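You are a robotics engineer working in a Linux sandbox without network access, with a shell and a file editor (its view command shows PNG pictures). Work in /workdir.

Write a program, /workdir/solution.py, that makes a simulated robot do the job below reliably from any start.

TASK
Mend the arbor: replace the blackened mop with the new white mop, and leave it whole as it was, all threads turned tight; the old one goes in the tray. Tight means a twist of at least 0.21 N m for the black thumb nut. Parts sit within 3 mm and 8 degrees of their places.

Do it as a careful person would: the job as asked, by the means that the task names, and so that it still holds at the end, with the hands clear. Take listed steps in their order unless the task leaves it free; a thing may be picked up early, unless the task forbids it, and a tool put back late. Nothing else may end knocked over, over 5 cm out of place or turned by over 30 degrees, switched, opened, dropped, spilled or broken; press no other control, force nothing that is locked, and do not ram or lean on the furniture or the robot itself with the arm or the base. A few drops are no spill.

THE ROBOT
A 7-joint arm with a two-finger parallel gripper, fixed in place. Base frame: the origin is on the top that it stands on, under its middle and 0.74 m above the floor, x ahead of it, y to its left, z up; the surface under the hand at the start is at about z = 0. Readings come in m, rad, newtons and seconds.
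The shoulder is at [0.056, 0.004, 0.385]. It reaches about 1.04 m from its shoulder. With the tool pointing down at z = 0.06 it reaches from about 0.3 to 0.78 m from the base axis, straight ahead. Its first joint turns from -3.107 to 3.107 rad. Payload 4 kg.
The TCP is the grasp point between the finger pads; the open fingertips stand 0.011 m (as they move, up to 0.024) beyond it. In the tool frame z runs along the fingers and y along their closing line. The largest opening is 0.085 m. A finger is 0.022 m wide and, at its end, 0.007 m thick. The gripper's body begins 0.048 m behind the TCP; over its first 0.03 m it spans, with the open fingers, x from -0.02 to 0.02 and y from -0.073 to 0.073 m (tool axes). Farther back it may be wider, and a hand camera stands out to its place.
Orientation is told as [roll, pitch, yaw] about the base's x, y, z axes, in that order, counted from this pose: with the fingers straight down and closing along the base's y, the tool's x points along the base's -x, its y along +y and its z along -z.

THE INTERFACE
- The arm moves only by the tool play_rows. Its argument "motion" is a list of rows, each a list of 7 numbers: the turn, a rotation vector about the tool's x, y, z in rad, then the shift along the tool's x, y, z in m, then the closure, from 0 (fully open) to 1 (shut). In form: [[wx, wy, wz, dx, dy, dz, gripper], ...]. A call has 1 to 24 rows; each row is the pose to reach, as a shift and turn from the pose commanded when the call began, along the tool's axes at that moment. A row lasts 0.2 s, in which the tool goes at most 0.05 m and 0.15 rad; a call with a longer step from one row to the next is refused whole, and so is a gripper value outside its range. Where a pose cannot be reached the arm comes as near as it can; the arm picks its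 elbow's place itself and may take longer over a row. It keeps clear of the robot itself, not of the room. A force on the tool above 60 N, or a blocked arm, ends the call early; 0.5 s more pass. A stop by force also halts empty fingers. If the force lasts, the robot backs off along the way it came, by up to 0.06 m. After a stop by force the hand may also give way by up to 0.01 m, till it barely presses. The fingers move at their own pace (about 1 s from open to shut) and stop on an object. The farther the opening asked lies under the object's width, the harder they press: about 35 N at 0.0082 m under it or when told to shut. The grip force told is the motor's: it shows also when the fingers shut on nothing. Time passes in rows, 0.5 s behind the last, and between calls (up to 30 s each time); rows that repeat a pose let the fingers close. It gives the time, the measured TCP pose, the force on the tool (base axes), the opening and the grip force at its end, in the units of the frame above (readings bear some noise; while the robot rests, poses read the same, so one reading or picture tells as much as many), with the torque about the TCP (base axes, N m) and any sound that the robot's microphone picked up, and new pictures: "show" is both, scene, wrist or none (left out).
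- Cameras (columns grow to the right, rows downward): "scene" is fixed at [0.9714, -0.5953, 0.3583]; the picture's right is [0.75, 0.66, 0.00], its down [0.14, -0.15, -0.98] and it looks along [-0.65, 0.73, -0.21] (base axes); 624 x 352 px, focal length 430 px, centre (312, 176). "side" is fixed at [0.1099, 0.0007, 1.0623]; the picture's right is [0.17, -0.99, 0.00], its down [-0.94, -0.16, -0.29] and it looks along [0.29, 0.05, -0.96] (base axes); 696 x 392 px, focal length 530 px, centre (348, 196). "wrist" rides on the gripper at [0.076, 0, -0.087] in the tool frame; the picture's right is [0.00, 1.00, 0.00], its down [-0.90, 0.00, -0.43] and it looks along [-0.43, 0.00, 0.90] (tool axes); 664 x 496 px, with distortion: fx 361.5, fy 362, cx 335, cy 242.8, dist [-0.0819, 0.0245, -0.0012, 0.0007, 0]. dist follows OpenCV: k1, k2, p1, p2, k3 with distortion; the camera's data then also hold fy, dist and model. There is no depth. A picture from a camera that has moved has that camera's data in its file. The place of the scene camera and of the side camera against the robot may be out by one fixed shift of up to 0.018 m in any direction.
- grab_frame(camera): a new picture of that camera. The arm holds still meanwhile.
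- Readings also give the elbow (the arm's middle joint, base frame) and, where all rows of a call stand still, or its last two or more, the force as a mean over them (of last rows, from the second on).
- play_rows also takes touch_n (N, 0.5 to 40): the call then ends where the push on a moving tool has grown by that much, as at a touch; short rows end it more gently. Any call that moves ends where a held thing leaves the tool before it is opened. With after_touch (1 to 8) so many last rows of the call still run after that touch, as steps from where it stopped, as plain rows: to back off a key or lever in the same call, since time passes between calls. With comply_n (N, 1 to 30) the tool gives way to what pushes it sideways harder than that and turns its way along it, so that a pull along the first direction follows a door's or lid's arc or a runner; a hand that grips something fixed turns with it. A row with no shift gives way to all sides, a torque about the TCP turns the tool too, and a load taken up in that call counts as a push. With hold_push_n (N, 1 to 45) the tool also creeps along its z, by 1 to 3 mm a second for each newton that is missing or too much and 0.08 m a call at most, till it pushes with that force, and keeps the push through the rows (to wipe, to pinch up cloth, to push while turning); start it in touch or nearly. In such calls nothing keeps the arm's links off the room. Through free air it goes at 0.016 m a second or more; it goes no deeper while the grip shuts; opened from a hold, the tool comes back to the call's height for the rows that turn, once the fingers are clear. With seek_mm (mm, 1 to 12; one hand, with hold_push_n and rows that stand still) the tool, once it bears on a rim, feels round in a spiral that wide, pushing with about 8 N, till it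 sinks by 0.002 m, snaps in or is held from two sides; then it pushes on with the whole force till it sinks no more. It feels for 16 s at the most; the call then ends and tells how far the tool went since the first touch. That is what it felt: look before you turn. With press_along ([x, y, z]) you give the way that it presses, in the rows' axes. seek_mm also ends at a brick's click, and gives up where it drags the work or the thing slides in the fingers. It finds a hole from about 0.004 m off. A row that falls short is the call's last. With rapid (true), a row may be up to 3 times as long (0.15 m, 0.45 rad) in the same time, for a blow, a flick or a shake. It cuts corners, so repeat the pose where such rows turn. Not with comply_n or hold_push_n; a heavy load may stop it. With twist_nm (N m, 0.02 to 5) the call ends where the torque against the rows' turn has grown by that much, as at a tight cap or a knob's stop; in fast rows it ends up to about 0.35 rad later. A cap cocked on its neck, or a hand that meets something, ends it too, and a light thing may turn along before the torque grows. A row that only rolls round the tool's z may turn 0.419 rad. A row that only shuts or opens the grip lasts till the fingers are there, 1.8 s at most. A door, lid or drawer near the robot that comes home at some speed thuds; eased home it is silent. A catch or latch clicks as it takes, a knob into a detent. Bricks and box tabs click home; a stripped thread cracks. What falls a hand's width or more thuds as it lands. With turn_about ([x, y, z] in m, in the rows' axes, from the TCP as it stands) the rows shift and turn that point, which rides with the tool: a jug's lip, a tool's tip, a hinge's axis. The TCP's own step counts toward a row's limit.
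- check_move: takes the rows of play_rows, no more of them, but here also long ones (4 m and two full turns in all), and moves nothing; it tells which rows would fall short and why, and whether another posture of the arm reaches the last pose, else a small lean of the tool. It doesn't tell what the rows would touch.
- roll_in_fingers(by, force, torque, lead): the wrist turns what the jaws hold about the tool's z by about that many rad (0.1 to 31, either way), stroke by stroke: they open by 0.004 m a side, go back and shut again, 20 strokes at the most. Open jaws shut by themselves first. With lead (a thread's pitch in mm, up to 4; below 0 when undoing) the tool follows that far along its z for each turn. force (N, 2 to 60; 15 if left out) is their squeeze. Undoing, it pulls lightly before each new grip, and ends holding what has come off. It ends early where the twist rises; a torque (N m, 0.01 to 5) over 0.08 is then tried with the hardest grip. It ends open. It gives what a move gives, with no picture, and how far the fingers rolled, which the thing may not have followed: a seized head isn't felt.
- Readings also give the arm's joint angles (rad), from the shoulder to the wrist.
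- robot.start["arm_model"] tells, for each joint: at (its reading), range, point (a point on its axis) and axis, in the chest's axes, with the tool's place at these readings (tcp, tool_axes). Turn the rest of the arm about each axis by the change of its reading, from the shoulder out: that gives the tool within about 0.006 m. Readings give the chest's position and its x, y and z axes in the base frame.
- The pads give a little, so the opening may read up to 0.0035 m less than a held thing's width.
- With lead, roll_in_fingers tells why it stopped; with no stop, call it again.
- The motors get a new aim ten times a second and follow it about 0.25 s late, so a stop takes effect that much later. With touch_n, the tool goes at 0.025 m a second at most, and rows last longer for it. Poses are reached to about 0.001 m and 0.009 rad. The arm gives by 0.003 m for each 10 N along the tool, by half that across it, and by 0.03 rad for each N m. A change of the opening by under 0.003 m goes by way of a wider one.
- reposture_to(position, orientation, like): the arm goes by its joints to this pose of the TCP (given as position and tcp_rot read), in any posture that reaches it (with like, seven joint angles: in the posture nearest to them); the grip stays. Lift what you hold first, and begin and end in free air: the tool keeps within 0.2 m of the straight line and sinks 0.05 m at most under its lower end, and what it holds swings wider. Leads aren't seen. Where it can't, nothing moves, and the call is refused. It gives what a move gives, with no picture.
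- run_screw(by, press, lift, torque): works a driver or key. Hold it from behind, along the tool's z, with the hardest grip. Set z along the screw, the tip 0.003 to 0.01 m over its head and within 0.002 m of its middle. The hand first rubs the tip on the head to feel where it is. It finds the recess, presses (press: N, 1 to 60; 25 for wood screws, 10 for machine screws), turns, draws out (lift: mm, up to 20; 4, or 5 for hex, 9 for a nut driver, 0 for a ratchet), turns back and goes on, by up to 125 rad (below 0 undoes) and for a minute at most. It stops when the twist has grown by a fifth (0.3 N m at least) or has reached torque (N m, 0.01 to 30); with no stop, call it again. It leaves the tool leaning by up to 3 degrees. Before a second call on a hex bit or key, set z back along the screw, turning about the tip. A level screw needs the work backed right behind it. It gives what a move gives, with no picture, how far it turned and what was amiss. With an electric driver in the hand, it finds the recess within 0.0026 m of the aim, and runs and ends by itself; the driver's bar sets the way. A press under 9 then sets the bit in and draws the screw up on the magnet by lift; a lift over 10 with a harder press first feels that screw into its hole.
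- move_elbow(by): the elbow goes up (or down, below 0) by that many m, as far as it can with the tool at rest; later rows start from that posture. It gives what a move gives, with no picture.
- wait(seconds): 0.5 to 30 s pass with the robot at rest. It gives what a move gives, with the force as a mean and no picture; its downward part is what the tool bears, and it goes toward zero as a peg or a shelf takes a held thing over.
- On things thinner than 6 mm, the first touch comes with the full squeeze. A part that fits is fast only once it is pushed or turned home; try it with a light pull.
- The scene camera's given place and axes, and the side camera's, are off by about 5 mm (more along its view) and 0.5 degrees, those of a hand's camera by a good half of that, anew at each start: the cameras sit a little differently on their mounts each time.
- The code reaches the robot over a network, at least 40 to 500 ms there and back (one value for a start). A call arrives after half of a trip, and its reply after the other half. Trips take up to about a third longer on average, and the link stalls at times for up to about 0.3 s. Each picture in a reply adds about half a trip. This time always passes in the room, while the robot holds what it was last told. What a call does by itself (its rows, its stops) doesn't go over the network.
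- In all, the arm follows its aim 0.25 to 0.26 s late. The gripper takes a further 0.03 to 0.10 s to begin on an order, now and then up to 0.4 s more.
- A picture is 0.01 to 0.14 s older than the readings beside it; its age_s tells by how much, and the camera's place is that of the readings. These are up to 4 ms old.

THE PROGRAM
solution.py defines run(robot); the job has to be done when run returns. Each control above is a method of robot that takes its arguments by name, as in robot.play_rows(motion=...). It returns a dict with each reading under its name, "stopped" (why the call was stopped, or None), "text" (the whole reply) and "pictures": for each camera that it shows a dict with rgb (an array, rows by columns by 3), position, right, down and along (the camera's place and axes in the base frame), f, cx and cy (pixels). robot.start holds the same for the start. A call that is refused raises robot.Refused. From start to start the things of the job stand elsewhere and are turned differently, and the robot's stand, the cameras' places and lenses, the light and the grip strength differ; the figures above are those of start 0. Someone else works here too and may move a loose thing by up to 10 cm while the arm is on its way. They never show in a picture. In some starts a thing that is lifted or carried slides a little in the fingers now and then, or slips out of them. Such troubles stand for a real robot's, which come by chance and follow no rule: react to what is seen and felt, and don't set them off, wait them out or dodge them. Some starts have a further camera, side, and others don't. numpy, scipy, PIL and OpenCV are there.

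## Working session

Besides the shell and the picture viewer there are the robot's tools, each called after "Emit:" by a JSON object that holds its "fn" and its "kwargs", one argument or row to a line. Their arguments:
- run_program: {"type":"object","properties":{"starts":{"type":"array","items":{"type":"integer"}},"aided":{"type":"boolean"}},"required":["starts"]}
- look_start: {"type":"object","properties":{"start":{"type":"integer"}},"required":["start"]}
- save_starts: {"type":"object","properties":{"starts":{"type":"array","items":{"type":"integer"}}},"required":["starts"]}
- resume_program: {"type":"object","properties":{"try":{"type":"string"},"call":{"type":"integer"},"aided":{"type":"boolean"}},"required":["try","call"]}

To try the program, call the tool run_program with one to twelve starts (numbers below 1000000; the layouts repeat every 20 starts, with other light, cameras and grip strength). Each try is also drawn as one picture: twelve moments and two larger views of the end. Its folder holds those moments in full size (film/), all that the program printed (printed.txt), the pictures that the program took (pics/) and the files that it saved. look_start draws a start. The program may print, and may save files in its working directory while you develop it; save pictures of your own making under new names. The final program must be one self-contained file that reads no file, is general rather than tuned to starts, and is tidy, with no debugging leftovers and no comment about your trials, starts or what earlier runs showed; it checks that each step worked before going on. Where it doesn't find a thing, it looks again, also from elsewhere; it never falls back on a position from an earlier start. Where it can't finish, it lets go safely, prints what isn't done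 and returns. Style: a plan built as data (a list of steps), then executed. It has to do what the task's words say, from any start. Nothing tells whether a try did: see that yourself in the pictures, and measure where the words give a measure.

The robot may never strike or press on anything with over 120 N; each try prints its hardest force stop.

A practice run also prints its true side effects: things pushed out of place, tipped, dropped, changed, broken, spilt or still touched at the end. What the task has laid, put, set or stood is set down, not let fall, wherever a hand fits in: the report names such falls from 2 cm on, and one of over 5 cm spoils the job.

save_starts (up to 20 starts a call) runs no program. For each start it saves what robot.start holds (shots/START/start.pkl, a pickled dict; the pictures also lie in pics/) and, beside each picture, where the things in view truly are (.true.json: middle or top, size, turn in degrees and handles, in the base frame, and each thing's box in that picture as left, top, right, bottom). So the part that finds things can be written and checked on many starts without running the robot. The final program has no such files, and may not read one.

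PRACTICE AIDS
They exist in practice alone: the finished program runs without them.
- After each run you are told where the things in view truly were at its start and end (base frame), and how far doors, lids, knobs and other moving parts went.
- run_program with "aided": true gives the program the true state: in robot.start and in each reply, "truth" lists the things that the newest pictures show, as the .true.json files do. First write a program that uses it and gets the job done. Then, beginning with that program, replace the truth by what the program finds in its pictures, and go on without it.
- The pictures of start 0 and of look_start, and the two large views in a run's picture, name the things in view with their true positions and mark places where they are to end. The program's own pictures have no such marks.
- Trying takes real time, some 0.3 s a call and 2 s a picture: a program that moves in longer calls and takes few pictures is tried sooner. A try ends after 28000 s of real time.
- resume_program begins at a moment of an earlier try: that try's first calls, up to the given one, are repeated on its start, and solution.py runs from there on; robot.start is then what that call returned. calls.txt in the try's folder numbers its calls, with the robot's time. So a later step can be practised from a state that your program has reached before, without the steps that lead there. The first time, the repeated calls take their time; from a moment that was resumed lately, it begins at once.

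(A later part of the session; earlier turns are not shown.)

View /workdir/pics/all_wrist.png

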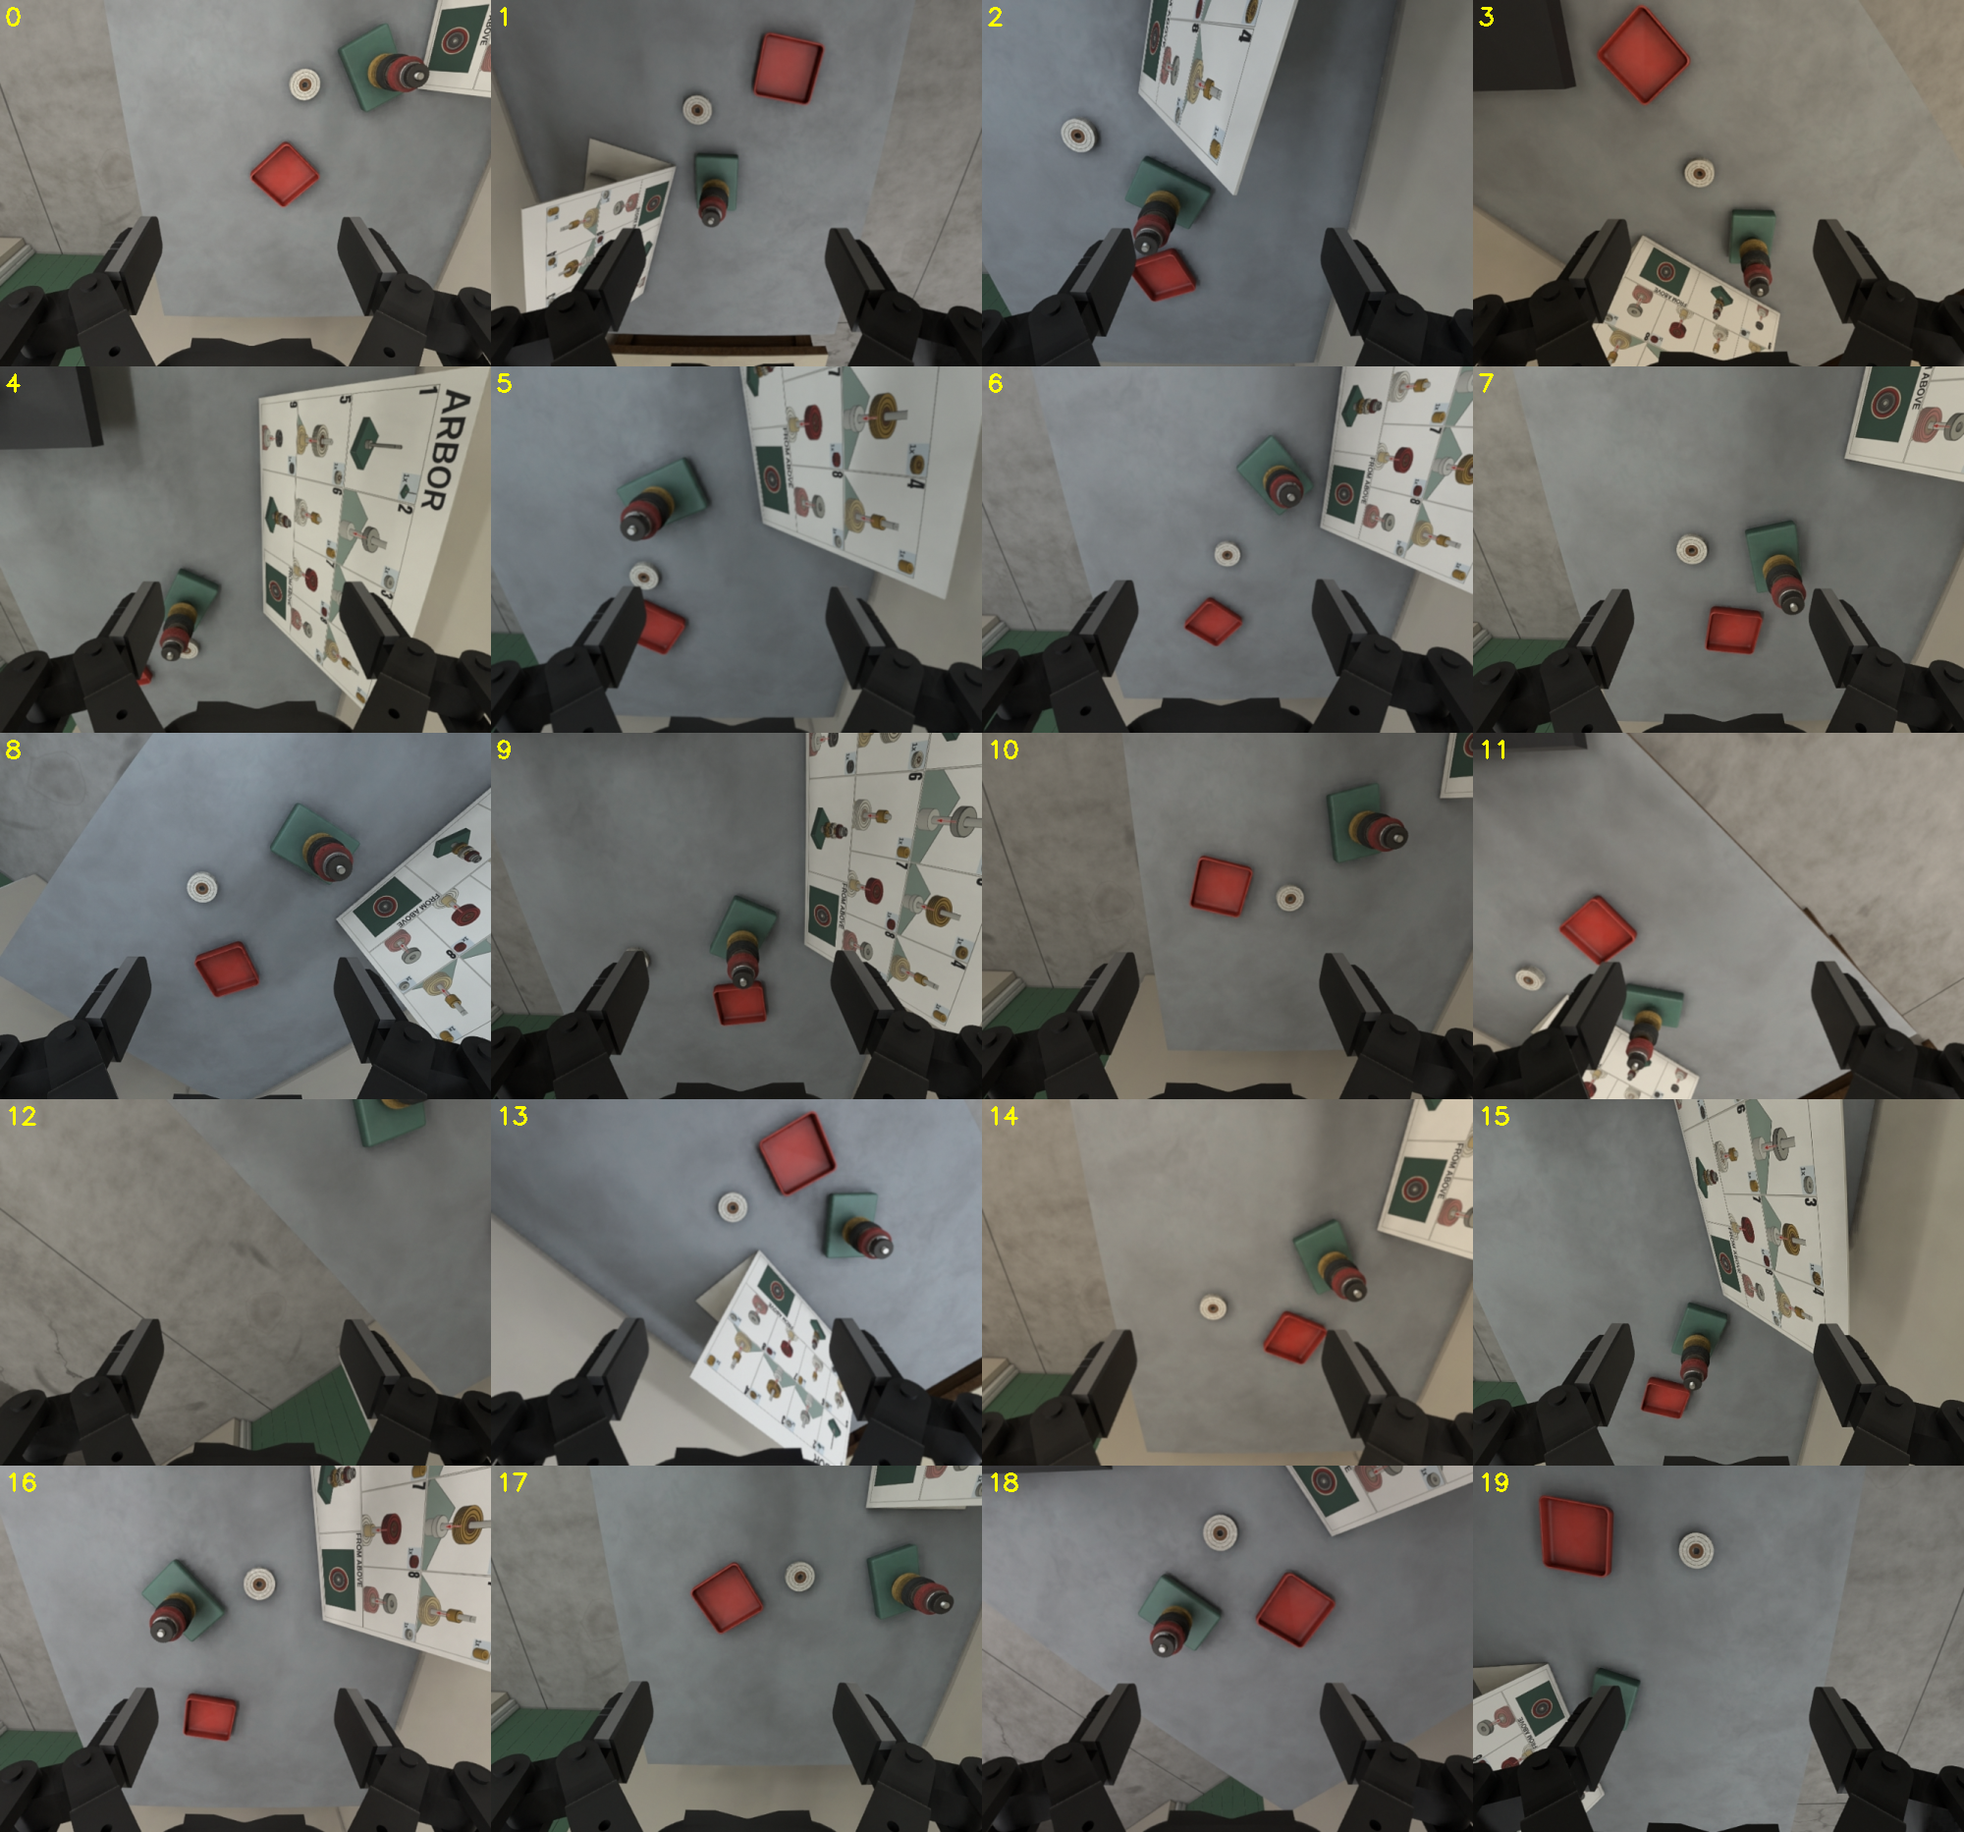

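View /workdir/pics/all_scene.png

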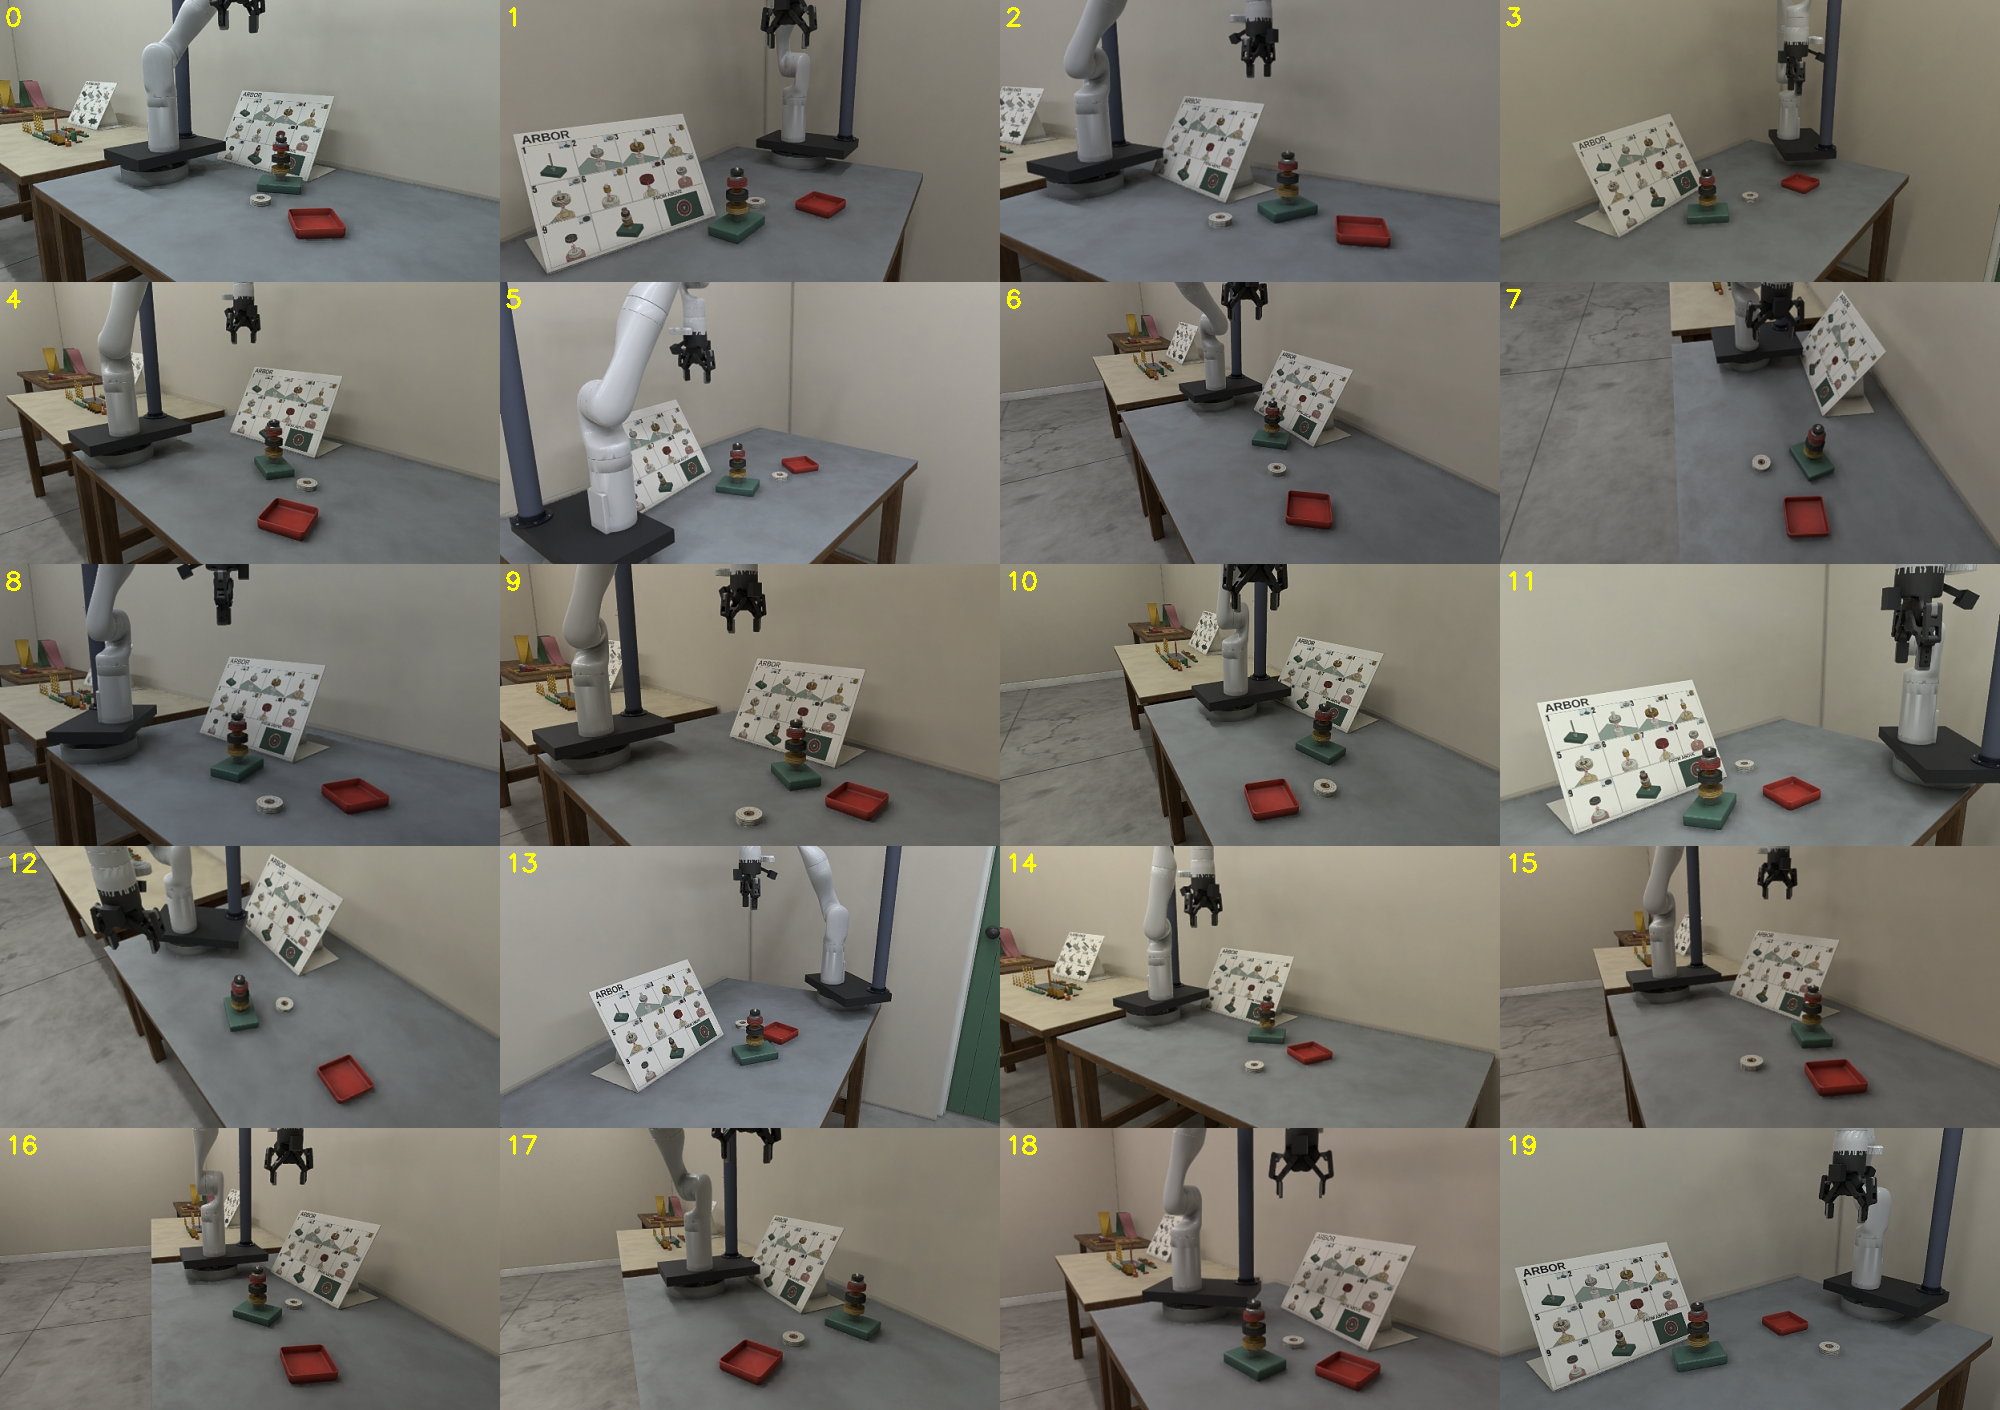

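```bash
mkdir -p /workdir/dev; cd /workdir; cat > dev/base.py <<'EOF'
import numpy as np, pickle, time
from scipy.spatial.transform import Rotation as Rot
R0=np.diag([-1.,1.,-1.])
def rot(rpy): return Rot.from_euler('xyz',rpy).as_matrix()@R0
def rpy(R): return Rot.from_matrix(R@R0).as_euler('xyz')
class A:
    def __init__(s,robot):
        s.r=robot; s.last=robot.start; s.g=0.0; s.log=[]
    @property
    def p(s): return np.array(s.last['position'])
    @property
    def R(s): return rot(s.last['tcp_rot'])
    def rec(s,tag,o,v=True):
        s.last=o
        if v: print(tag,'t',o['time'],'p',o['position'],'r',o['tcp_rot'],'F',o['wrist_force'],'M',o['moment'],'w',o['width'],'g',o['grip_force'],'stop',o['stopped'])
        return o
    def move(s,p,R=None,g=None,step=0.04,astep=0.12,hold=0,**kw):
        if g is not None: s.g=g
        R=s.R if R is None else R
        while True:
            d=s.R.T@(np.array(p)-s.p); w=Rot.from_matrix(s.R.T@R).as_rotvec()
            n=max(1,int(np.ceil(max(np.linalg.norm(d)/step,np.linalg.norm(w)/astep))))
            rows=[list(w*k/n)+list(d*k/n)+[s.g] for k in range(1,n+1)]
            rows+= [rows[-1]]*hold
            o=s.rec('move',s.r.play_rows(motion=[[float(x) for x in r] for r in rows[:24]],**kw))
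            if n<=24 or o['stopped']: return o
    def grip(s,g,**kw):
        s.g=g
        return s.rec('grip',s.r.play_rows(motion=[[0,0,0,0,0,0,g]],**kw))
    def pic(s,name,cam='wrist'):
        o=s.r.grab_frame(camera=cam)
        s.log.append((name,o))
        pickle.dump(s.log,open('log.pkl','wb'))
        return o
def truth(o,name):
    return [t for t in o['truth'] if t['name']==name]
EOF
cat dev/base.py > solution.py; cat >> solution.py <<'EOF'
def run(robot):
    a=A(robot)
    print(type(robot.start['truth']), str(robot.start['truth'])[:300])
    c=np.array([0.392,0.18,0])
    for yaw in (1.2,):
        a.move([0.42,0.1,0.36],rot([0,0,yaw]))
        o=a.pic('leaflet'); print(o['text']); print(o.keys())
        a.move(c+[0,0,0.26],rot([0,0,yaw])); a.pic('a260')
        a.move(c+[0,0,0.20],rot([0,0,yaw])); a.pic('a200')
        a.move(c+[0,0,0.155],rot([0,0,yaw])); a.pic('a155')
        a.pic('s','scene')
        a.move(c+[0,0,0.25],rot([0,0,yaw]))
        d=np.array([np.cos(yaw),np.sin(yaw),0])
        a.move(c-0.09*d+[0,0,0.2],rot([0,-0.5,yaw])); a.pic('lean')
        a.move(c-0.07*d+[0,0,0.12],rot([0,-0.7,yaw])); a.pic('lean2')
        a.move(c-0.12*d+[0,0,0.25],rot([0,0,yaw]))
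        w=np.array([0.421,0.053,0])
        a.move(w+[0,0,0.25],rot([0,0,0]))
        a.move(w+[0,0,0.08],rot([0,0,0])); a.pic('w80')
        a.move(w+[0,0,0.03],rot([0,0,0])); a.pic('w30')
        a.move(w+[0,0,0.25],rot([0,0,0]))
EOF
```

```text
(no output)
```

Emit:
{"fn": "run_program", "kwargs": {
  "starts": [0],
  "aided": true
}}

```text
start 0: the program ran to its end; ended at 21 s after 21 calls; force stops 0; side effects: none; picture: runs/002_start0/film.png
truly, at the start (base frame, m): arbor block middle [0.392, 0.18, 0.083], turned 30.0 degrees; steel flange middle [0.392, 0.18, 0.05], turned 30.0 degrees; yellow sisal mop middle [0.392, 0.18, 0.062], turned 30.0 degrees; brass spacer middle [0.392, 0.18, 0.078], turned 30.0 degrees; white mop middle [0.421, 0.053, 0.008], turned 167.0 degrees; brass spacer middle [0.392, 0.18, 0.112], turned 30.0 degrees; red felt mop middle [0.392, 0.18, 0.128], turned 30.0 degrees; steel flange middle [0.392, 0.18, 0.14], turned 30.0 degrees; black thumb nut middle [0.392, 0.18, 0.152], turned 30.0 degrees; blackened mop middle [0.392, 0.18, 0.095], turned 30.0 degrees; scrap top [0.608, 0.025, 0.004], turned -44.0 degrees
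truly, at the end (base frame, m): arbor block middle [0.392, 0.18, 0.083], turned 30.0 degrees; steel flange middle [0.392, 0.18, 0.05], turned 30.0 degrees; yellow sisal mop middle [0.392, 0.18, 0.062], turned 30.0 degrees; brass spacer middle [0.392, 0.18, 0.078], turned 30.0 degrees; white mop middle [0.421, 0.053, 0.008], turned 167.0 degrees; brass spacer middle [0.392, 0.18, 0.112], turned 30.0 degrees; red felt mop middle [0.392, 0.18, 0.128], turned 30.0 degrees; steel flange middle [0.392, 0.18, 0.14], turned 30.0 degrees; black thumb nut middle [0.392, 0.18, 0.152], turned 30.0 degrees; blackened mop middle [0.392, 0.18, 0.095], turned 30.0 degrees; scrap top [0.608, 0.025, 0.004], turned -44.0 degrees; tray middle [0.608, 0.025, 0.013], turned -44.0 degrees; arbor leaflet middle [0.214, 0.374, 0.133], turned 0.0 degrees
<class 'list'> [{'name': 'arbor block', 'centre': [0.392, 0.18, 0.083], 'size': [0.13, 0.09, 0.166], 'yaw': 30.0, 'tilt': 0, 'foot_top_z': [0.0, 0.166]}, {'name': 'steel flange', 'centre': [0.392, 0.18, 0.05], 'size': [0.036, 0.034, 0.01], 'yaw': 30.0, 'tilt': 0, 'foot_top_z': [0.045, 0.055]}, {'name': 'yellow sis
move t 2.8 p [0.4198, 0.0998, 0.3604] r [0.002, 0.002, 1.203] F [-0.1, 0.7, 0.3] M [0.0, -0.01, 0.01] w 0.0852 g 0.2 stop None
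taken
dict_keys(['stopped', 'text', 'taken', 'truth', 'pictures'])
move t 4.2 p [0.3904, 0.1809, 0.2599] r [0.002, 0.002, 1.199] F [0.0, -0.8, 0.3] M [0.01, -0.02, 0.01] w 0.0852 g 0.0 stop None
move t 5.3 p [0.393, 0.1797, 0.2008] r [-0.005, -0.002, 1.201] F [0.1, 0.6, -0.3] M [0.0, -0.03, -0.02] w 0.0852 g 0.0 stop None
move t 6.5 p [0.3922, 0.1789, 0.1556] r [0.0, -0.002, 1.199] F [-0.3, 0.4, -0.2] M [0.0, -0.02, 0.0] w 0.0852 g 0.1 stop None
move t 7.9 p [0.39, 0.1831, 0.2478] r [-0.002, -0.003, 1.199] F [0.1, 0.1, 0.3] M [-0.01, -0.06, 0.01] w 0.0852 g 0.1 stop None
move t 9.7 p [0.3621, 0.0948, 0.199] r [0.005, -0.494, 1.196] F [1.2, -0.4, 0.1] M [0.0, 0.01, 0.01] w 0.0852 g 0.0 stop None
move t 11.0 p [0.3677, 0.114, 0.1194] r [0.0, -0.701, 1.204] F [-0.6, -0.5, 0.3] M [0.05, -0.03, 0.0] w 0.0852 g 0.0 stop None
move t 12.9 p [0.3478, 0.0676, 0.2505] r [-0.003, 0.0, 1.195] F [-0.3, 0.3, 0.3] M [-0.02, 0.01, -0.02] w 0.0852 g 0.0 stop None
move t 15.5 p [0.4214, 0.0534, 0.2514] r [-0.003, 0.002, 0.002] F [-1.0, 0.2, 0.5] M [0.02, 0.0, -0.02] w 0.0852 g 0.1 stop None
move t 17.8 p [0.4192, 0.0549, 0.0778] r [0.005, -0.002, 0.005] F [-0.9, -0.1, 0.3] M [-0.02, -0.01, 0.0] w 0.0852 g 0.0 stop None
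move t 19.1 p [0.4205, 0.0542, 0.0311] r [0.005, 0.0, -0.004] F [0.1, -0.5, 0.6] M [0.02, 0.02, 0.01] w 0.0852 g 0.1 stop None
move t 20.9 p [0.4218, 0.0542, 0.2516] r [0.0, 0.0, -0.004] F [0.2, 0.3, -0.6] M [-0.03, 0.0, 0.02] w 0.0852 g 0.1 stop None
```

```bash
cd /workdir; ls -R runs/002_start0 | head -60; cat runs/002_start0/calls.txt | cut -c1-200 | head; python3 -c "
import pickle,numpy as np
from PIL import Image
L=pickle.load(open('runs/002_start0/log.pkl','rb'))
ims=[o['pictures']['wrist']['rgb'] for n,o in L if 'wrist' in o['pictures']]
print([n for n,o in L])
Image.fromarray(np.vstack([np.hstack(ims[:3]),np.hstack(ims[3:6])])).save('pics/m.png')
Image.fromarray(np.hstack(ims[6:])).save('pics/m2.png')
"
```

```text
runs/002_start0:
calls.txt
film
film.png
log.pkl
pics
printed.txt
solution.py

runs/002_start0/film:
00_0s.png
01_0s.png
02_5s.png
03_5s.png
04_7s.png
05_7s.png
06_13s.png
07_13s.png
08_19s.png
09_19s.png
10_21s.png
11_21s.png

runs/002_start0/pics:
000_scene.json
000_scene.png
000_side.json
000_side.png
000_wrist.json
000_wrist.png
002_wrist.json
002_wrist.png
004_wrist.json
004_wrist.png
007_wrist.json
007_wrist.png
009_wrist.json
009_wrist.png
010_scene.json
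010_scene.png
013_wrist.json
013_wrist.png
015_wrist.json
015_wrist.png
020_wrist.json
020_wrist.png
023_wrist.json
023_wrist.png
1 2.8 s play_rows
2 2.8 s grab_frame
3 4.2 s play_rows
4 4.3 s grab_frame
5 5.3 s play_rows
6 5.4 s grab_frame
7 6.5 s play_rows
8 6.6 s grab_frame
9 6.7 s grab_frame
10 7.9 s play_rows
['leaflet', 'a260', 'a200', 'a155', 's', 'lean', 'lean2', 'w80', 'w30']
```

View /workdir/pics/m.png

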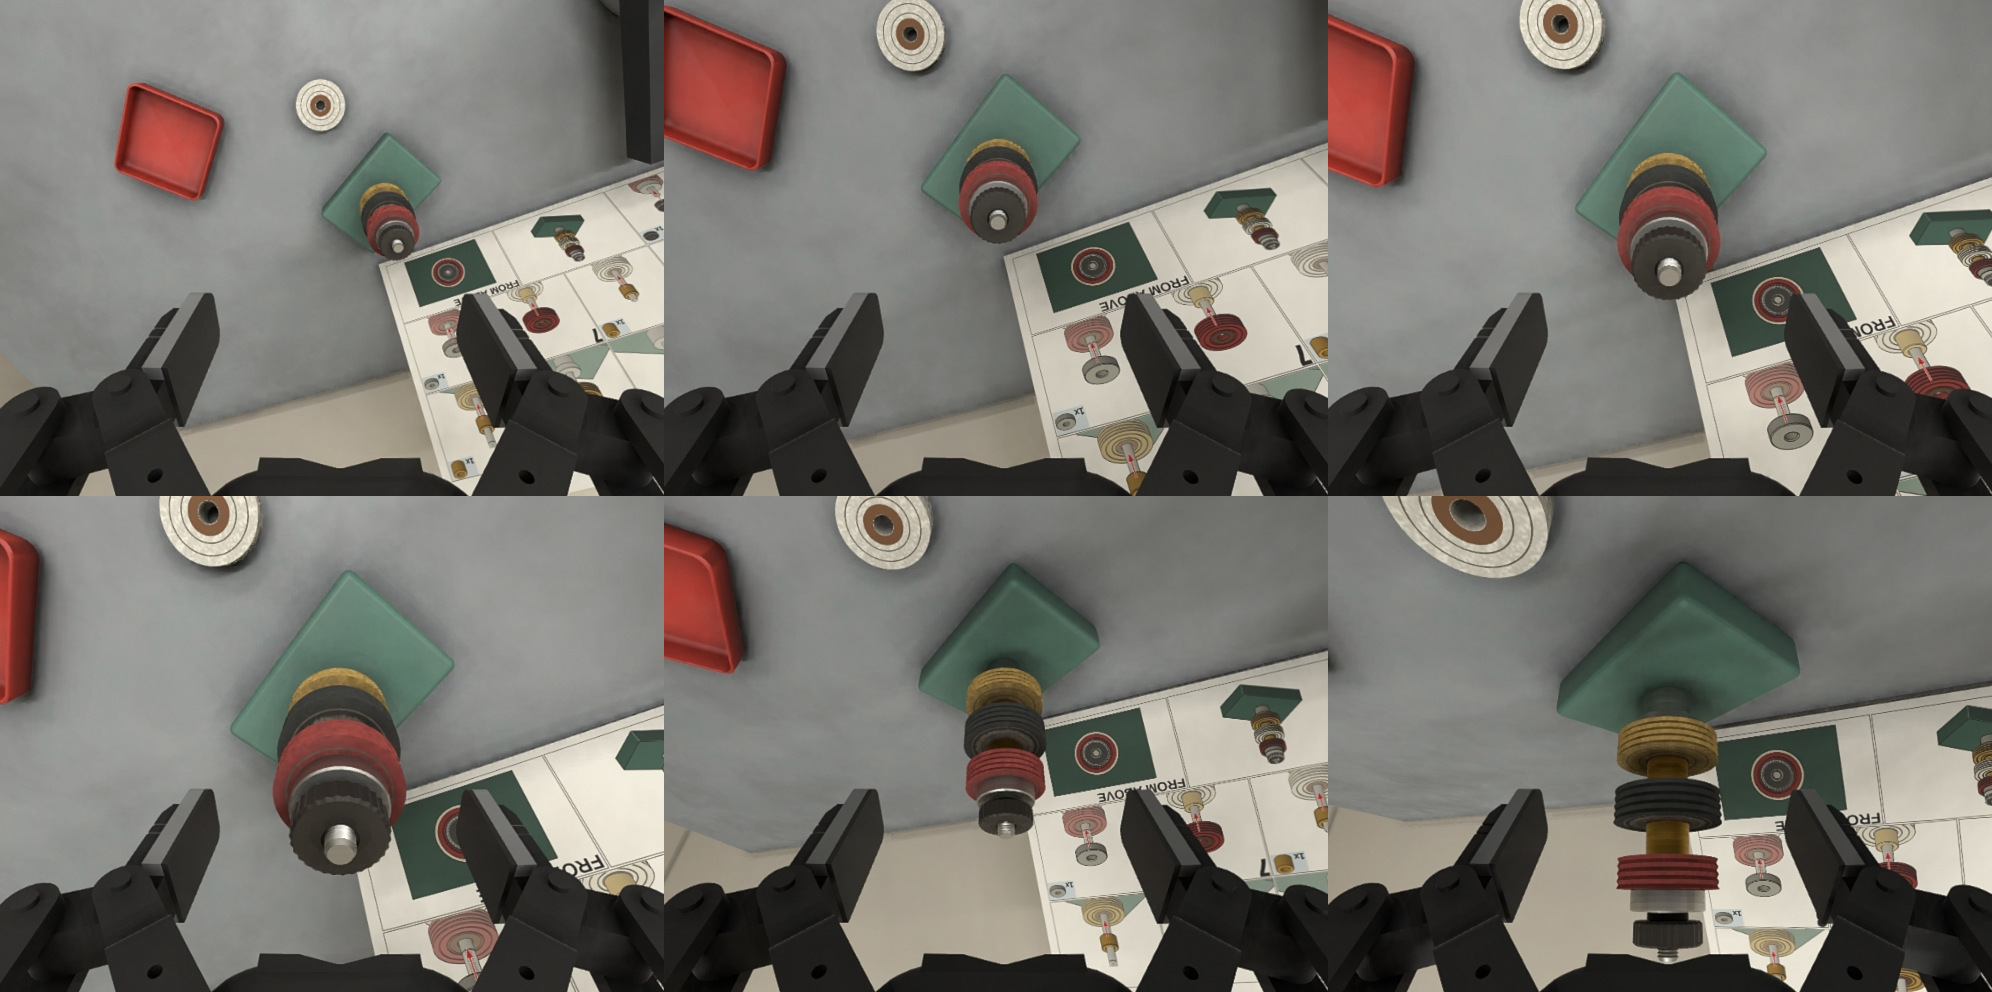

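View /workdir/pics/m2.png

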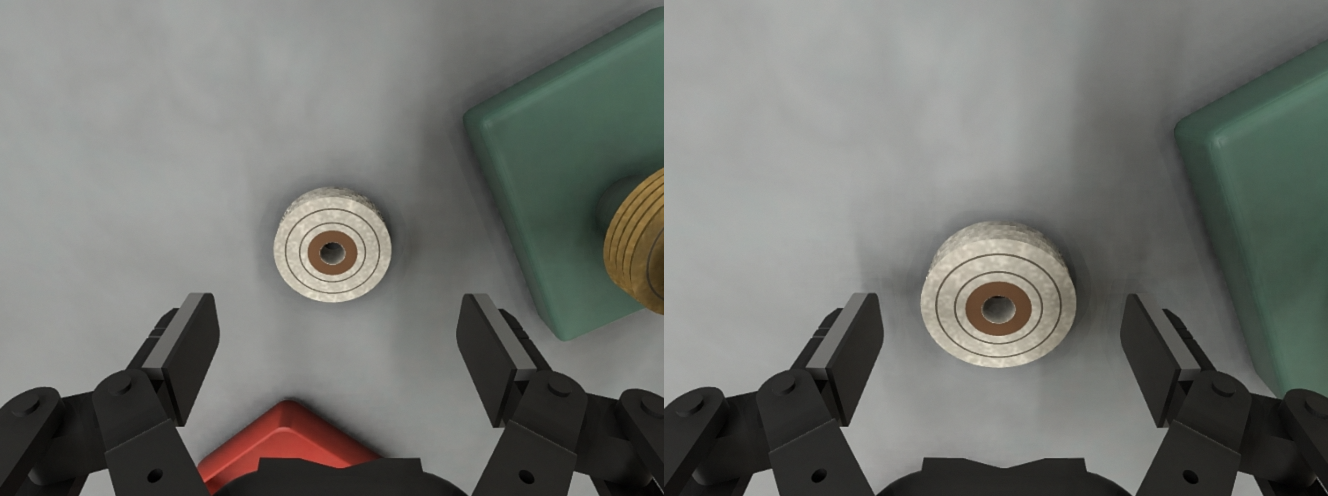

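```bash
cd /workdir; cat dev/base.py > solution.py; cat >> solution.py <<'EOF'
def run(robot):
    a=A(robot)
    c=np.array([0.392,0.18,0])
    R=rot([0,0,0])
    f=np.array([0.5,-0.08,0])
    a.move(f+[0,0,0.06],R)
    for i in range(3): a.move(f+[0,0,0.06],R)
    for i in range(3): a.move(f+[0.0005,0,0.06],R)
    a.rec('w',robot.wait(seconds=1))
    for g in (0.0,0.2,0.34,0.5,0.64,0.75,0.95):
        a.grip(g)
        a.move(f+[0,0,0.03],R)
        o=a.move(f+[0,0,0.0],R,step=0.004,touch_n=3)
        if g==0: print(o['text'])
        a.rec('w',robot.wait(seconds=0.5))
        a.move(f+[0,0,0.04],R)
    a.grip(0)
    a.move(f+[0,0,0.25],R)
    R=rot([0,0,1.2])
    a.move(c+[0,0,0.22],R)
    a.grip(0.45)
    a.move(c+[0,0,0.171],R)
    for i in range(2): a.move(c+[0,0,0.171],R)
    a.pic('pre')
    a.grip(0.8)
    a.rec('w',robot.wait(seconds=0.5))
    a.pic('grip')
    for k in range(3):
        o=a.rec('roll',robot.roll_in_fingers(by=-6.28,force=30,torque=1.0,lead=-1.5))
        print(o['text']); print([ (t['name'],t['centre'],t['yaw']) for t in a.pic('roll')['truth'] if t['name'] in('black thumb nut','arbor block')])
EOF
```

```text
(no output)
```

Emit:
{"fn": "run_program", "kwargs": {
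  "starts": [0],
  "aided": true
}}

```text
start 0: the program ran to its end; ended at 169 s after 60 calls; force stops 0; side effects: none; picture: runs/003_start0/film.png
truly, at the start (base frame, m): arbor block middle [0.392, 0.18, 0.083], turned 30.0 degrees; steel flange middle [0.392, 0.18, 0.05], turned 30.0 degrees; yellow sisal mop middle [0.392, 0.18, 0.062], turned 30.0 degrees; brass spacer middle [0.392, 0.18, 0.078], turned 30.0 degrees; white mop middle [0.421, 0.053, 0.008], turned 167.0 degrees; brass spacer middle [0.392, 0.18, 0.112], turned 30.0 degrees; red felt mop middle [0.392, 0.18, 0.128], turned 30.0 degrees; steel flange middle [0.392, 0.18, 0.14], turned 30.0 degrees; black thumb nut middle [0.392, 0.18, 0.152], turned 30.0 degrees; blackened mop middle [0.392, 0.18, 0.095], turned 30.0 degrees; scrap top [0.608, 0.025, 0.004], turned -44.0 degrees
truly, at the end (base frame, m): arbor block middle [0.392, 0.18, 0.083], turned 30.0 degrees; steel flange middle [0.392, 0.18, 0.05], turned 30.0 degrees; yellow sisal mop middle [0.392, 0.18, 0.062], turned 30.0 degrees; brass spacer middle [0.392, 0.18, 0.078], turned 30.0 degrees; white mop middle [0.421, 0.053, 0.008], turned 167.0 degrees; brass spacer middle [0.392, 0.18, 0.112], turned 30.0 degrees; red felt mop middle [0.392, 0.18, 0.128], turned 30.0 degrees; steel flange middle [0.392, 0.18, 0.14], turned 30.0 degrees; black thumb nut middle [0.392, 0.18, 0.157], turned 23.0 degrees; blackened mop middle [0.392, 0.18, 0.095], turned 30.0 degrees; scrap top [0.608, 0.025, 0.004], turned -44.0 degrees; arbor leaflet middle [0.214, 0.374, 0.133], turned 0.0 degrees; tray middle [0.608, 0.025, 0.013], turned -44.0 degrees
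e
move t 54.4 p [0.392, 0.1806, 0.171] r [0.002, -0.003, 1.204] F [0.1, 1.0, 0.4] M [0.04, 0.01, -0.04] w 0.0472 g 0.0 stop None
move t 55.2 p [0.3925, 0.1794, 0.1707] r [0.002, -0.002, 1.202] F [0.2, 0.5, 0.3] M [-0.01, 0.0, 0.01] w 0.0472 g 0.1 stop None
grip t 56.6 p [0.3917, 0.1795, 0.1707] r [0.003, -0.002, 1.194] F [-2.1, 1.7, 0.0] M [0.06, 0.09, -0.03] w 0.0308 g 34.7 stop None
w t 57.7 p [0.3917, 0.1795, 0.1707] r [0.005, -0.002, 1.194] F [-1.2, 2.2, 0.2] M [0.06, 0.07, 0.0] w 0.0308 g 34.3 stop None
roll t 85.6 p [0.3913, 0.1798, 0.1727] r [0.014, 0.002, -1.948] F [-0.1, -0.5, 0.0] M [-0.02, -0.02, -0.01] w 0.046 g 0.0 stop None
time: 85.6
position: [0.3913, 0.1798, 0.1727]
tcp_rot: [0.014, 0.002, -1.948]
wrist_force: [-0.1, -0.5, 0.0]
mean force: [0.06, 0.1, 0.02]
moment: [-0.02, -0.02, -0.01]
width: 0.046
grip_force: 0.0
joint angles: [-2.084, -0.681, -2.255, 2.051, -0.766, 0.766, 1.499]
elbow: [0.1782, 0.2445, 0.7075]
chest position: [0.0002, 0.0001, 0.3847]
chest axes: [[1.0, 0.0, 0.0], [0.0, 1.0, 0.0], [0.0, 0.0, 1.0]]
fingers rolled: -6.283
strokes: 3
[('arbor block', [0.392, 0.18, 0.083], 30.0), ('black thumb nut', [0.392, 0.18, 0.154], 30.0)]
roll t 127.2 p [0.3913, 0.1796, 0.1741] r [0.017, 0.002, -1.951] F [0.2, -0.3, 0.1] M [0.01, 0.0, 0.01] w 0.0464 g 0.0 stop None
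time: 127.2
position: [0.3913, 0.1796, 0.1741]
tcp_rot: [0.017, 0.002, -1.951]
wrist_force: [0.2, -0.3, 0.1]
mean force: [0.19, -0.07, 0.0]
moment: [0.01, 0.0, 0.01]
width: 0.0464
grip_force: 0.0
joint angles: [-2.004, -0.74, -2.117, 2.051, -0.866, 0.843, 1.585]
elbow: [0.1687, 0.2656, 0.6923]
chest position: [0.0002, 0.0001, 0.3847]
chest axes: [[1.0, 0.0, 0.0], [0.0, 1.0, 0.0], [0.0, 0.0, 1.0]]
fingers rolled: -6.283
strokes: 4
[('arbor block', [0.392, 0.18, 0.083], 30.0), ('black thumb nut', [0.392, 0.18, 0.155], 25.0)]
roll t 168.9 p [0.3912, 0.1798, 0.1753] r [0.019, 0.0, -1.955] F [-0.4, 0.3, -1.0] M [0.02, -0.04, -0.01] w 0.0456 g 0.2 stop None
time: 168.9
position: [0.3912, 0.1798, 0.1753]
tcp_rot: [0.019, 0.0, -1.955]
wrist_force: [-0.4, 0.3, -1.0]
mean force: [0.16, -0.09, 0.15]
moment: [0.02, -0.04, -0.01]
width: 0.0456
grip_force: 0.2
joint angles: [-1.995, -0.744, -2.105, 2.049, -0.867, 0.852, 1.585]
elbow: [0.1649, 0.2702, 0.6909]
chest position: [0.0002, 0.0001, 0.3847]
chest axes: [[1.0, 0.0, 0.0], [0.0, 1.0, 0.0], [0.0, 0.0, 1.0]]
fingers rolled: -6.283
strokes: 4
[('arbor block', [0.392, 0.18, 0.083], 30.0), ('black thumb nut', [0.392, 0.18, 0.157], 23.0)]
```

```bash
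cd /workdir; head -c 7500 runs/003_start0/printed.txt | cut -c1-170; python3 -c "
import pickle,numpy as np
from PIL import Image
L=pickle.load(open('runs/003_start0/log.pkl','rb'))
ims=[o['pictures']['wrist']['rgb'][150:450,185:485] for n,o in L if 'wrist' in o['pictures']]
Image.fromarray(np.hstack(ims)).save('pics/m.png')
"
```

```text
move t 2.7 p [0.5006, -0.0801, 0.0599] r [0.0, 0.0, 0.0] F [-0.5, -0.5, 0.6] M [-0.01, 0.02, 0.01] w 0.0852 g 0.0 stop None
move t 3.5 p [0.5, -0.0805, 0.06] r [0.0, -0.002, 0.0] F [0.5, -0.3, -0.5] M [-0.03, -0.01, 0.0] w 0.0852 g 0.0 stop None
move t 4.3 p [0.4999, -0.0789, 0.0601] r [-0.001, -0.002, 0.0] F [0.8, 0.4, 0.0] M [-0.03, 0.0, 0.01] w 0.0852 g 0.1 stop None
move t 5.0 p [0.5, -0.0804, 0.06] r [0.0, -0.002, 0.0] F [-0.4, -0.9, 0.0] M [0.0, 0.01, -0.02] w 0.0852 g 0.0 stop None
move t 5.8 p [0.5004, -0.0805, 0.0608] r [-0.002, 0.007, 0.002] F [-0.3, -0.3, -0.4] M [0.01, -0.01, 0.0] w 0.0852 g 0.0 stop None
move t 6.6 p [0.4999, -0.08, 0.0604] r [0.005, -0.002, 0.0] F [-0.3, 0.2, 0.1] M [0.02, -0.01, 0.02] w 0.0852 g 0.0 stop None
move t 7.3 p [0.5006, -0.0798, 0.0589] r [-0.003, 0.0, 0.0] F [0.1, 0.3, -0.6] M [0.03, 0.0, 0.03] w 0.0852 g 0.1 stop None
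w t 8.9 p [0.5007, -0.0797, 0.0589] r [-0.002, 0.0, 0.0] F [-0.4, -0.7, 0.2] M [0.02, 0.01, -0.02] w 0.0852 g 0.1 stop None
grip t 9.7 p [0.5007, -0.0797, 0.0589] r [-0.002, 0.0, 0.0] F [1.2, -0.2, 0.2] M [-0.01, 0.0, -0.02] w 0.0852 g 0.0 stop None
move t 10.4 p [0.4996, -0.0804, 0.0301] r [-0.002, 0.0, 0.0] F [-0.3, 0.8, 0.6] M [0.01, 0.01, 0.0] w 0.0852 g 0.1 stop None
move t 12.3 p [0.4991, -0.0796, 0.0109] r [0.0, 0.0, 0.0] F [-0.9, 0.7, 1.1] M [0.04, 0.02, 0.04] w 0.0852 g 0.5 stop stopped in row 7: the force on the tool changed by a
time: 12.3
position: [0.4991, -0.0796, 0.0109]
tcp_rot: [0.0, 0.0, 0.0]
wrist_force: [-0.9, 0.7, 1.1]
moment: [0.04, 0.02, 0.04]
width: 0.0852
grip_force: 0.5
joint angles: [-2.7, -1.361, -2.002, 1.826, -1.459, 1.107, -1.829]
elbow: [0.4251, 0.1864, 0.4666]
joints allow a turn about the tool's z of: [1.222, -5.061]
chest position: [0.0002, 0.0001, 0.3847]
chest axes: [[1.0, 0.0, 0.0], [0.0, 1.0, 0.0], [0.0, 0.0, 1.0]]
stopped in row 7: the force on the tool changed by as much as was asked; the commanded pose now lies on the row's line, as far along as the tool got
w t 13.4 p [0.5007, -0.0798, 0.011] r [-0.002, 0.0, 0.0] F [-0.5, -0.7, 0.1] M [0.03, -0.02, -0.01] w 0.0852 g 0.2 stop None
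move t 14.2 p [0.4988, -0.0797, 0.0402] r [0.002, 0.0, 0.0] F [0.6, -0.8, -0.9] M [0.08, 0.04, 0.01] w 0.0852 g 0.1 stop None
grip t 15.3 p [0.4987, -0.0795, 0.039] r [0.003, 0.0, 0.0] F [-0.5, -0.2, -0.9] M [-0.01, 0.0, 0.0] w 0.0685 g 0.1 stop None
move t 16.1 p [0.5006, -0.0806, 0.0301] r [0.003, 0.002, 0.0] F [-0.1, 0.8, 0.6] M [-0.02, -0.01, 0.01] w 0.0685 g 0.1 stop None
move t 17.8 p [0.5006, -0.0802, 0.0169] r [0.002, 0.0, 0.0] F [0.1, 0.9, 1.5] M [-0.02, 0.03, -0.01] w 0.0685 g 0.2 stop stopped in row 6: the force on the tool changed b
w t 18.9 p [0.5006, -0.0802, 0.0169] r [0.003, 0.0, 0.0] F [-0.6, -0.5, 1.3] M [-0.02, 0.0, -0.02] w 0.0685 g 0.0 stop None
move t 19.7 p [0.4997, -0.0808, 0.0412] r [-0.004, -0.007, 0.0] F [0.7, 0.1, -0.9] M [0.01, 0.01, 0.0] w 0.0685 g 0.1 stop None
grip t 20.8 p [0.5006, -0.0807, 0.0409] r [-0.009, 0.0, 0.0] F [1.4, -1.0, -0.3] M [0.02, 0.03, 0.01] w 0.0564 g 0.1 stop None
move t 21.6 p [0.5007, -0.0801, 0.0309] r [0.003, 0.002, 0.0] F [0.4, 0.6, -0.4] M [0.04, -0.02, -0.02] w 0.0564 g 0.1 stop None
move t 23.1 p [0.4996, -0.0804, 0.0199] r [0.002, 0.0, -0.002] F [-0.4, 0.5, 0.4] M [0.02, 0.01, 0.0] w 0.0564 g 0.1 stop stopped in row 5: the force on the tool changed 
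w t 24.2 p [0.4988, -0.0798, 0.0199] r [0.003, 0.0, 0.0] F [0.1, 0.0, 0.0] M [0.04, -0.01, 0.0] w 0.0564 g 0.0 stop None
move t 24.9 p [0.5009, -0.0803, 0.0398] r [0.004, -0.001, 0.0] F [-0.6, -0.1, -0.4] M [-0.02, -0.03, -0.03] w 0.0564 g 0.0 stop None
grip t 25.9 p [0.5008, -0.0804, 0.0396] r [0.004, 0.0, 0.0] F [-0.2, -0.3, 0.1] M [0.0, -0.02, 0.01] w 0.0422 g 0.1 stop None
move t 26.7 p [0.4993, -0.0804, 0.0303] r [-0.007, 0.002, -0.002] F [-0.3, -0.2, 0.4] M [0.04, 0.01, 0.02] w 0.0422 g 0.0 stop None
move t 28.1 p [0.5003, -0.0797, 0.0223] r [-0.005, 0.0, 0.0] F [0.7, 0.3, 0.2] M [0.02, 0.0, 0.03] w 0.0422 g 0.1 stop stopped in row 4: the force on the tool changed by 
w t 29.1 p [0.4996, -0.0786, 0.0223] r [-0.005, 0.0, -0.002] F [0.4, -0.9, 0.2] M [-0.04, -0.02, 0.0] w 0.0422 g 0.0 stop None
move t 29.9 p [0.4992, -0.0803, 0.0412] r [0.0, -0.007, -0.002] F [-0.1, 0.0, 0.7] M [0.04, 0.02, 0.02] w 0.0422 g 0.0 stop None
grip t 30.9 p [0.4989, -0.08, 0.0412] r [0.003, -0.004, 0.0] F [-0.3, -0.5, -0.2] M [0.04, -0.03, 0.0] w 0.0301 g 0.1 stop None
move t 31.6 p [0.4993, -0.0806, 0.0297] r [-0.002, 0.004, 0.0] F [-0.5, -0.8, 0.1] M [0.03, -0.02, 0.04] w 0.0301 g 0.1 stop None
move t 32.9 p [0.5005, -0.0804, 0.0235] r [-0.002, 0.002, 0.0] F [0.3, 0.5, 0.4] M [0.03, -0.05, 0.03] w 0.0301 g 0.1 stop stopped in row 3: the force on the tool changed
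w t 34.0 p [0.5004, -0.0804, 0.0235] r [-0.002, 0.002, 0.0] F [0.0, 0.1, 0.0] M [0.0, -0.02, 0.0] w 0.0301 g 0.0 stop None
move t 34.7 p [0.4991, -0.0805, 0.0406] r [-0.002, 0.002, -0.002] F [-1.0, 0.3, -1.1] M [0.0, -0.01, 0.0] w 0.0301 g 0.0 stop None
grip t 35.7 p [0.4996, -0.0804, 0.0406] r [-0.002, 0.0, 0.0] F [1.1, -0.6, -0.3] M [-0.01, 0.02, 0.01] w 0.021 g 0.1 stop None
move t 36.5 p [0.5007, -0.0788, 0.0299] r [0.003, -0.002, 0.0] F [0.7, 0.4, 0.1] M [-0.03, 0.03, 0.02] w 0.021 g 0.1 stop None
move t 37.7 p [0.5003, -0.0794, 0.0242] r [0.003, -0.003, 0.0] F [-0.4, 0.4, 1.3] M [-0.01, -0.01, -0.03] w 0.021 g 0.0 stop stopped in row 3: the force on the tool chang
w t 38.7 p [0.5002, -0.0795, 0.0242] r [0.003, -0.003, 0.0] F [0.6, 0.0, 0.6] M [0.0, 0.03, -0.04] w 0.021 g 0.0 stop None
move t 39.5 p [0.4993, -0.08, 0.04] r [-0.002, 0.002, 0.0] F [0.4, 0.7, -0.5] M [-0.01, 0.0, 0.02] w 0.021 g 0.1 stop None
grip t 40.7 p [0.4994, -0.0799, 0.0398] r [-0.002, 0.002, 0.0] F [-0.5, 0.4, -0.5] M [0.01, 0.02, 0.01] w 0.0048 g 0.1 stop None
move t 41.4 p [0.5008, -0.0808, 0.0301] r [0.003, 0.002, 0.0] F [0.0, 0.1, -0.4] M [0.01, -0.01, 0.0] w 0.0048 g 0.0 stop None
move t 42.8 p [0.502, -0.0805, 0.0242] r [0.003, 0.0, 0.0] F [-0.2, 0.1, 0.1] M [-0.01, 0.03, 0.0] w 0.0048 g 0.2 stop stopped in row 4: the force on the tool changed by 
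w t 43.8 p [0.5019, -0.0806, 0.0242] r [0.003, -0.002, 0.0] F [0.0, 0.3, -0.4] M [0.0, 0.01, 0.0] w 0.0048 g 0.0 stop None
move t 44.6 p [0.5004, -0.0807, 0.0394] r [-0.004, 0.004, 0.0] F [0.0, 0.3, -1.2] M [-0.05, 0.0, -0.01] w 0.0048 g 0.1 stop None
grip t 46.4 p [0.5001, -0.0808, 0.0391] r [-0.004, 0.004, 0.0] F [-0.3, 0.2, 0.3] M [-0.03, -0.04, -0.01] w 0.0853 g 0.1 stop None
move t 48.3 p [0.4986, -0.0783, 0.251] r [0.005, -0.004, -0.002] F [-0.1, -0.3, -0.6] M [-0.03, -0.01, 0.01] w 0.0853 g 0.0 stop None
move t 51.0 p [0.3899, 0.1811, 0.2201] r [-0.004, 0.007, 1.206] F [0.6, -0.4, 0.5] M [-0.01, 0.02, 0.02] w 0.0853 g 0.1 stop None
grip t 52.4 p [0.3897, 0.1805, 0.2198] r [0.004, 0.002, 1.206] F [0.6, 0.3, -0.3] M [-0.02, 0
```

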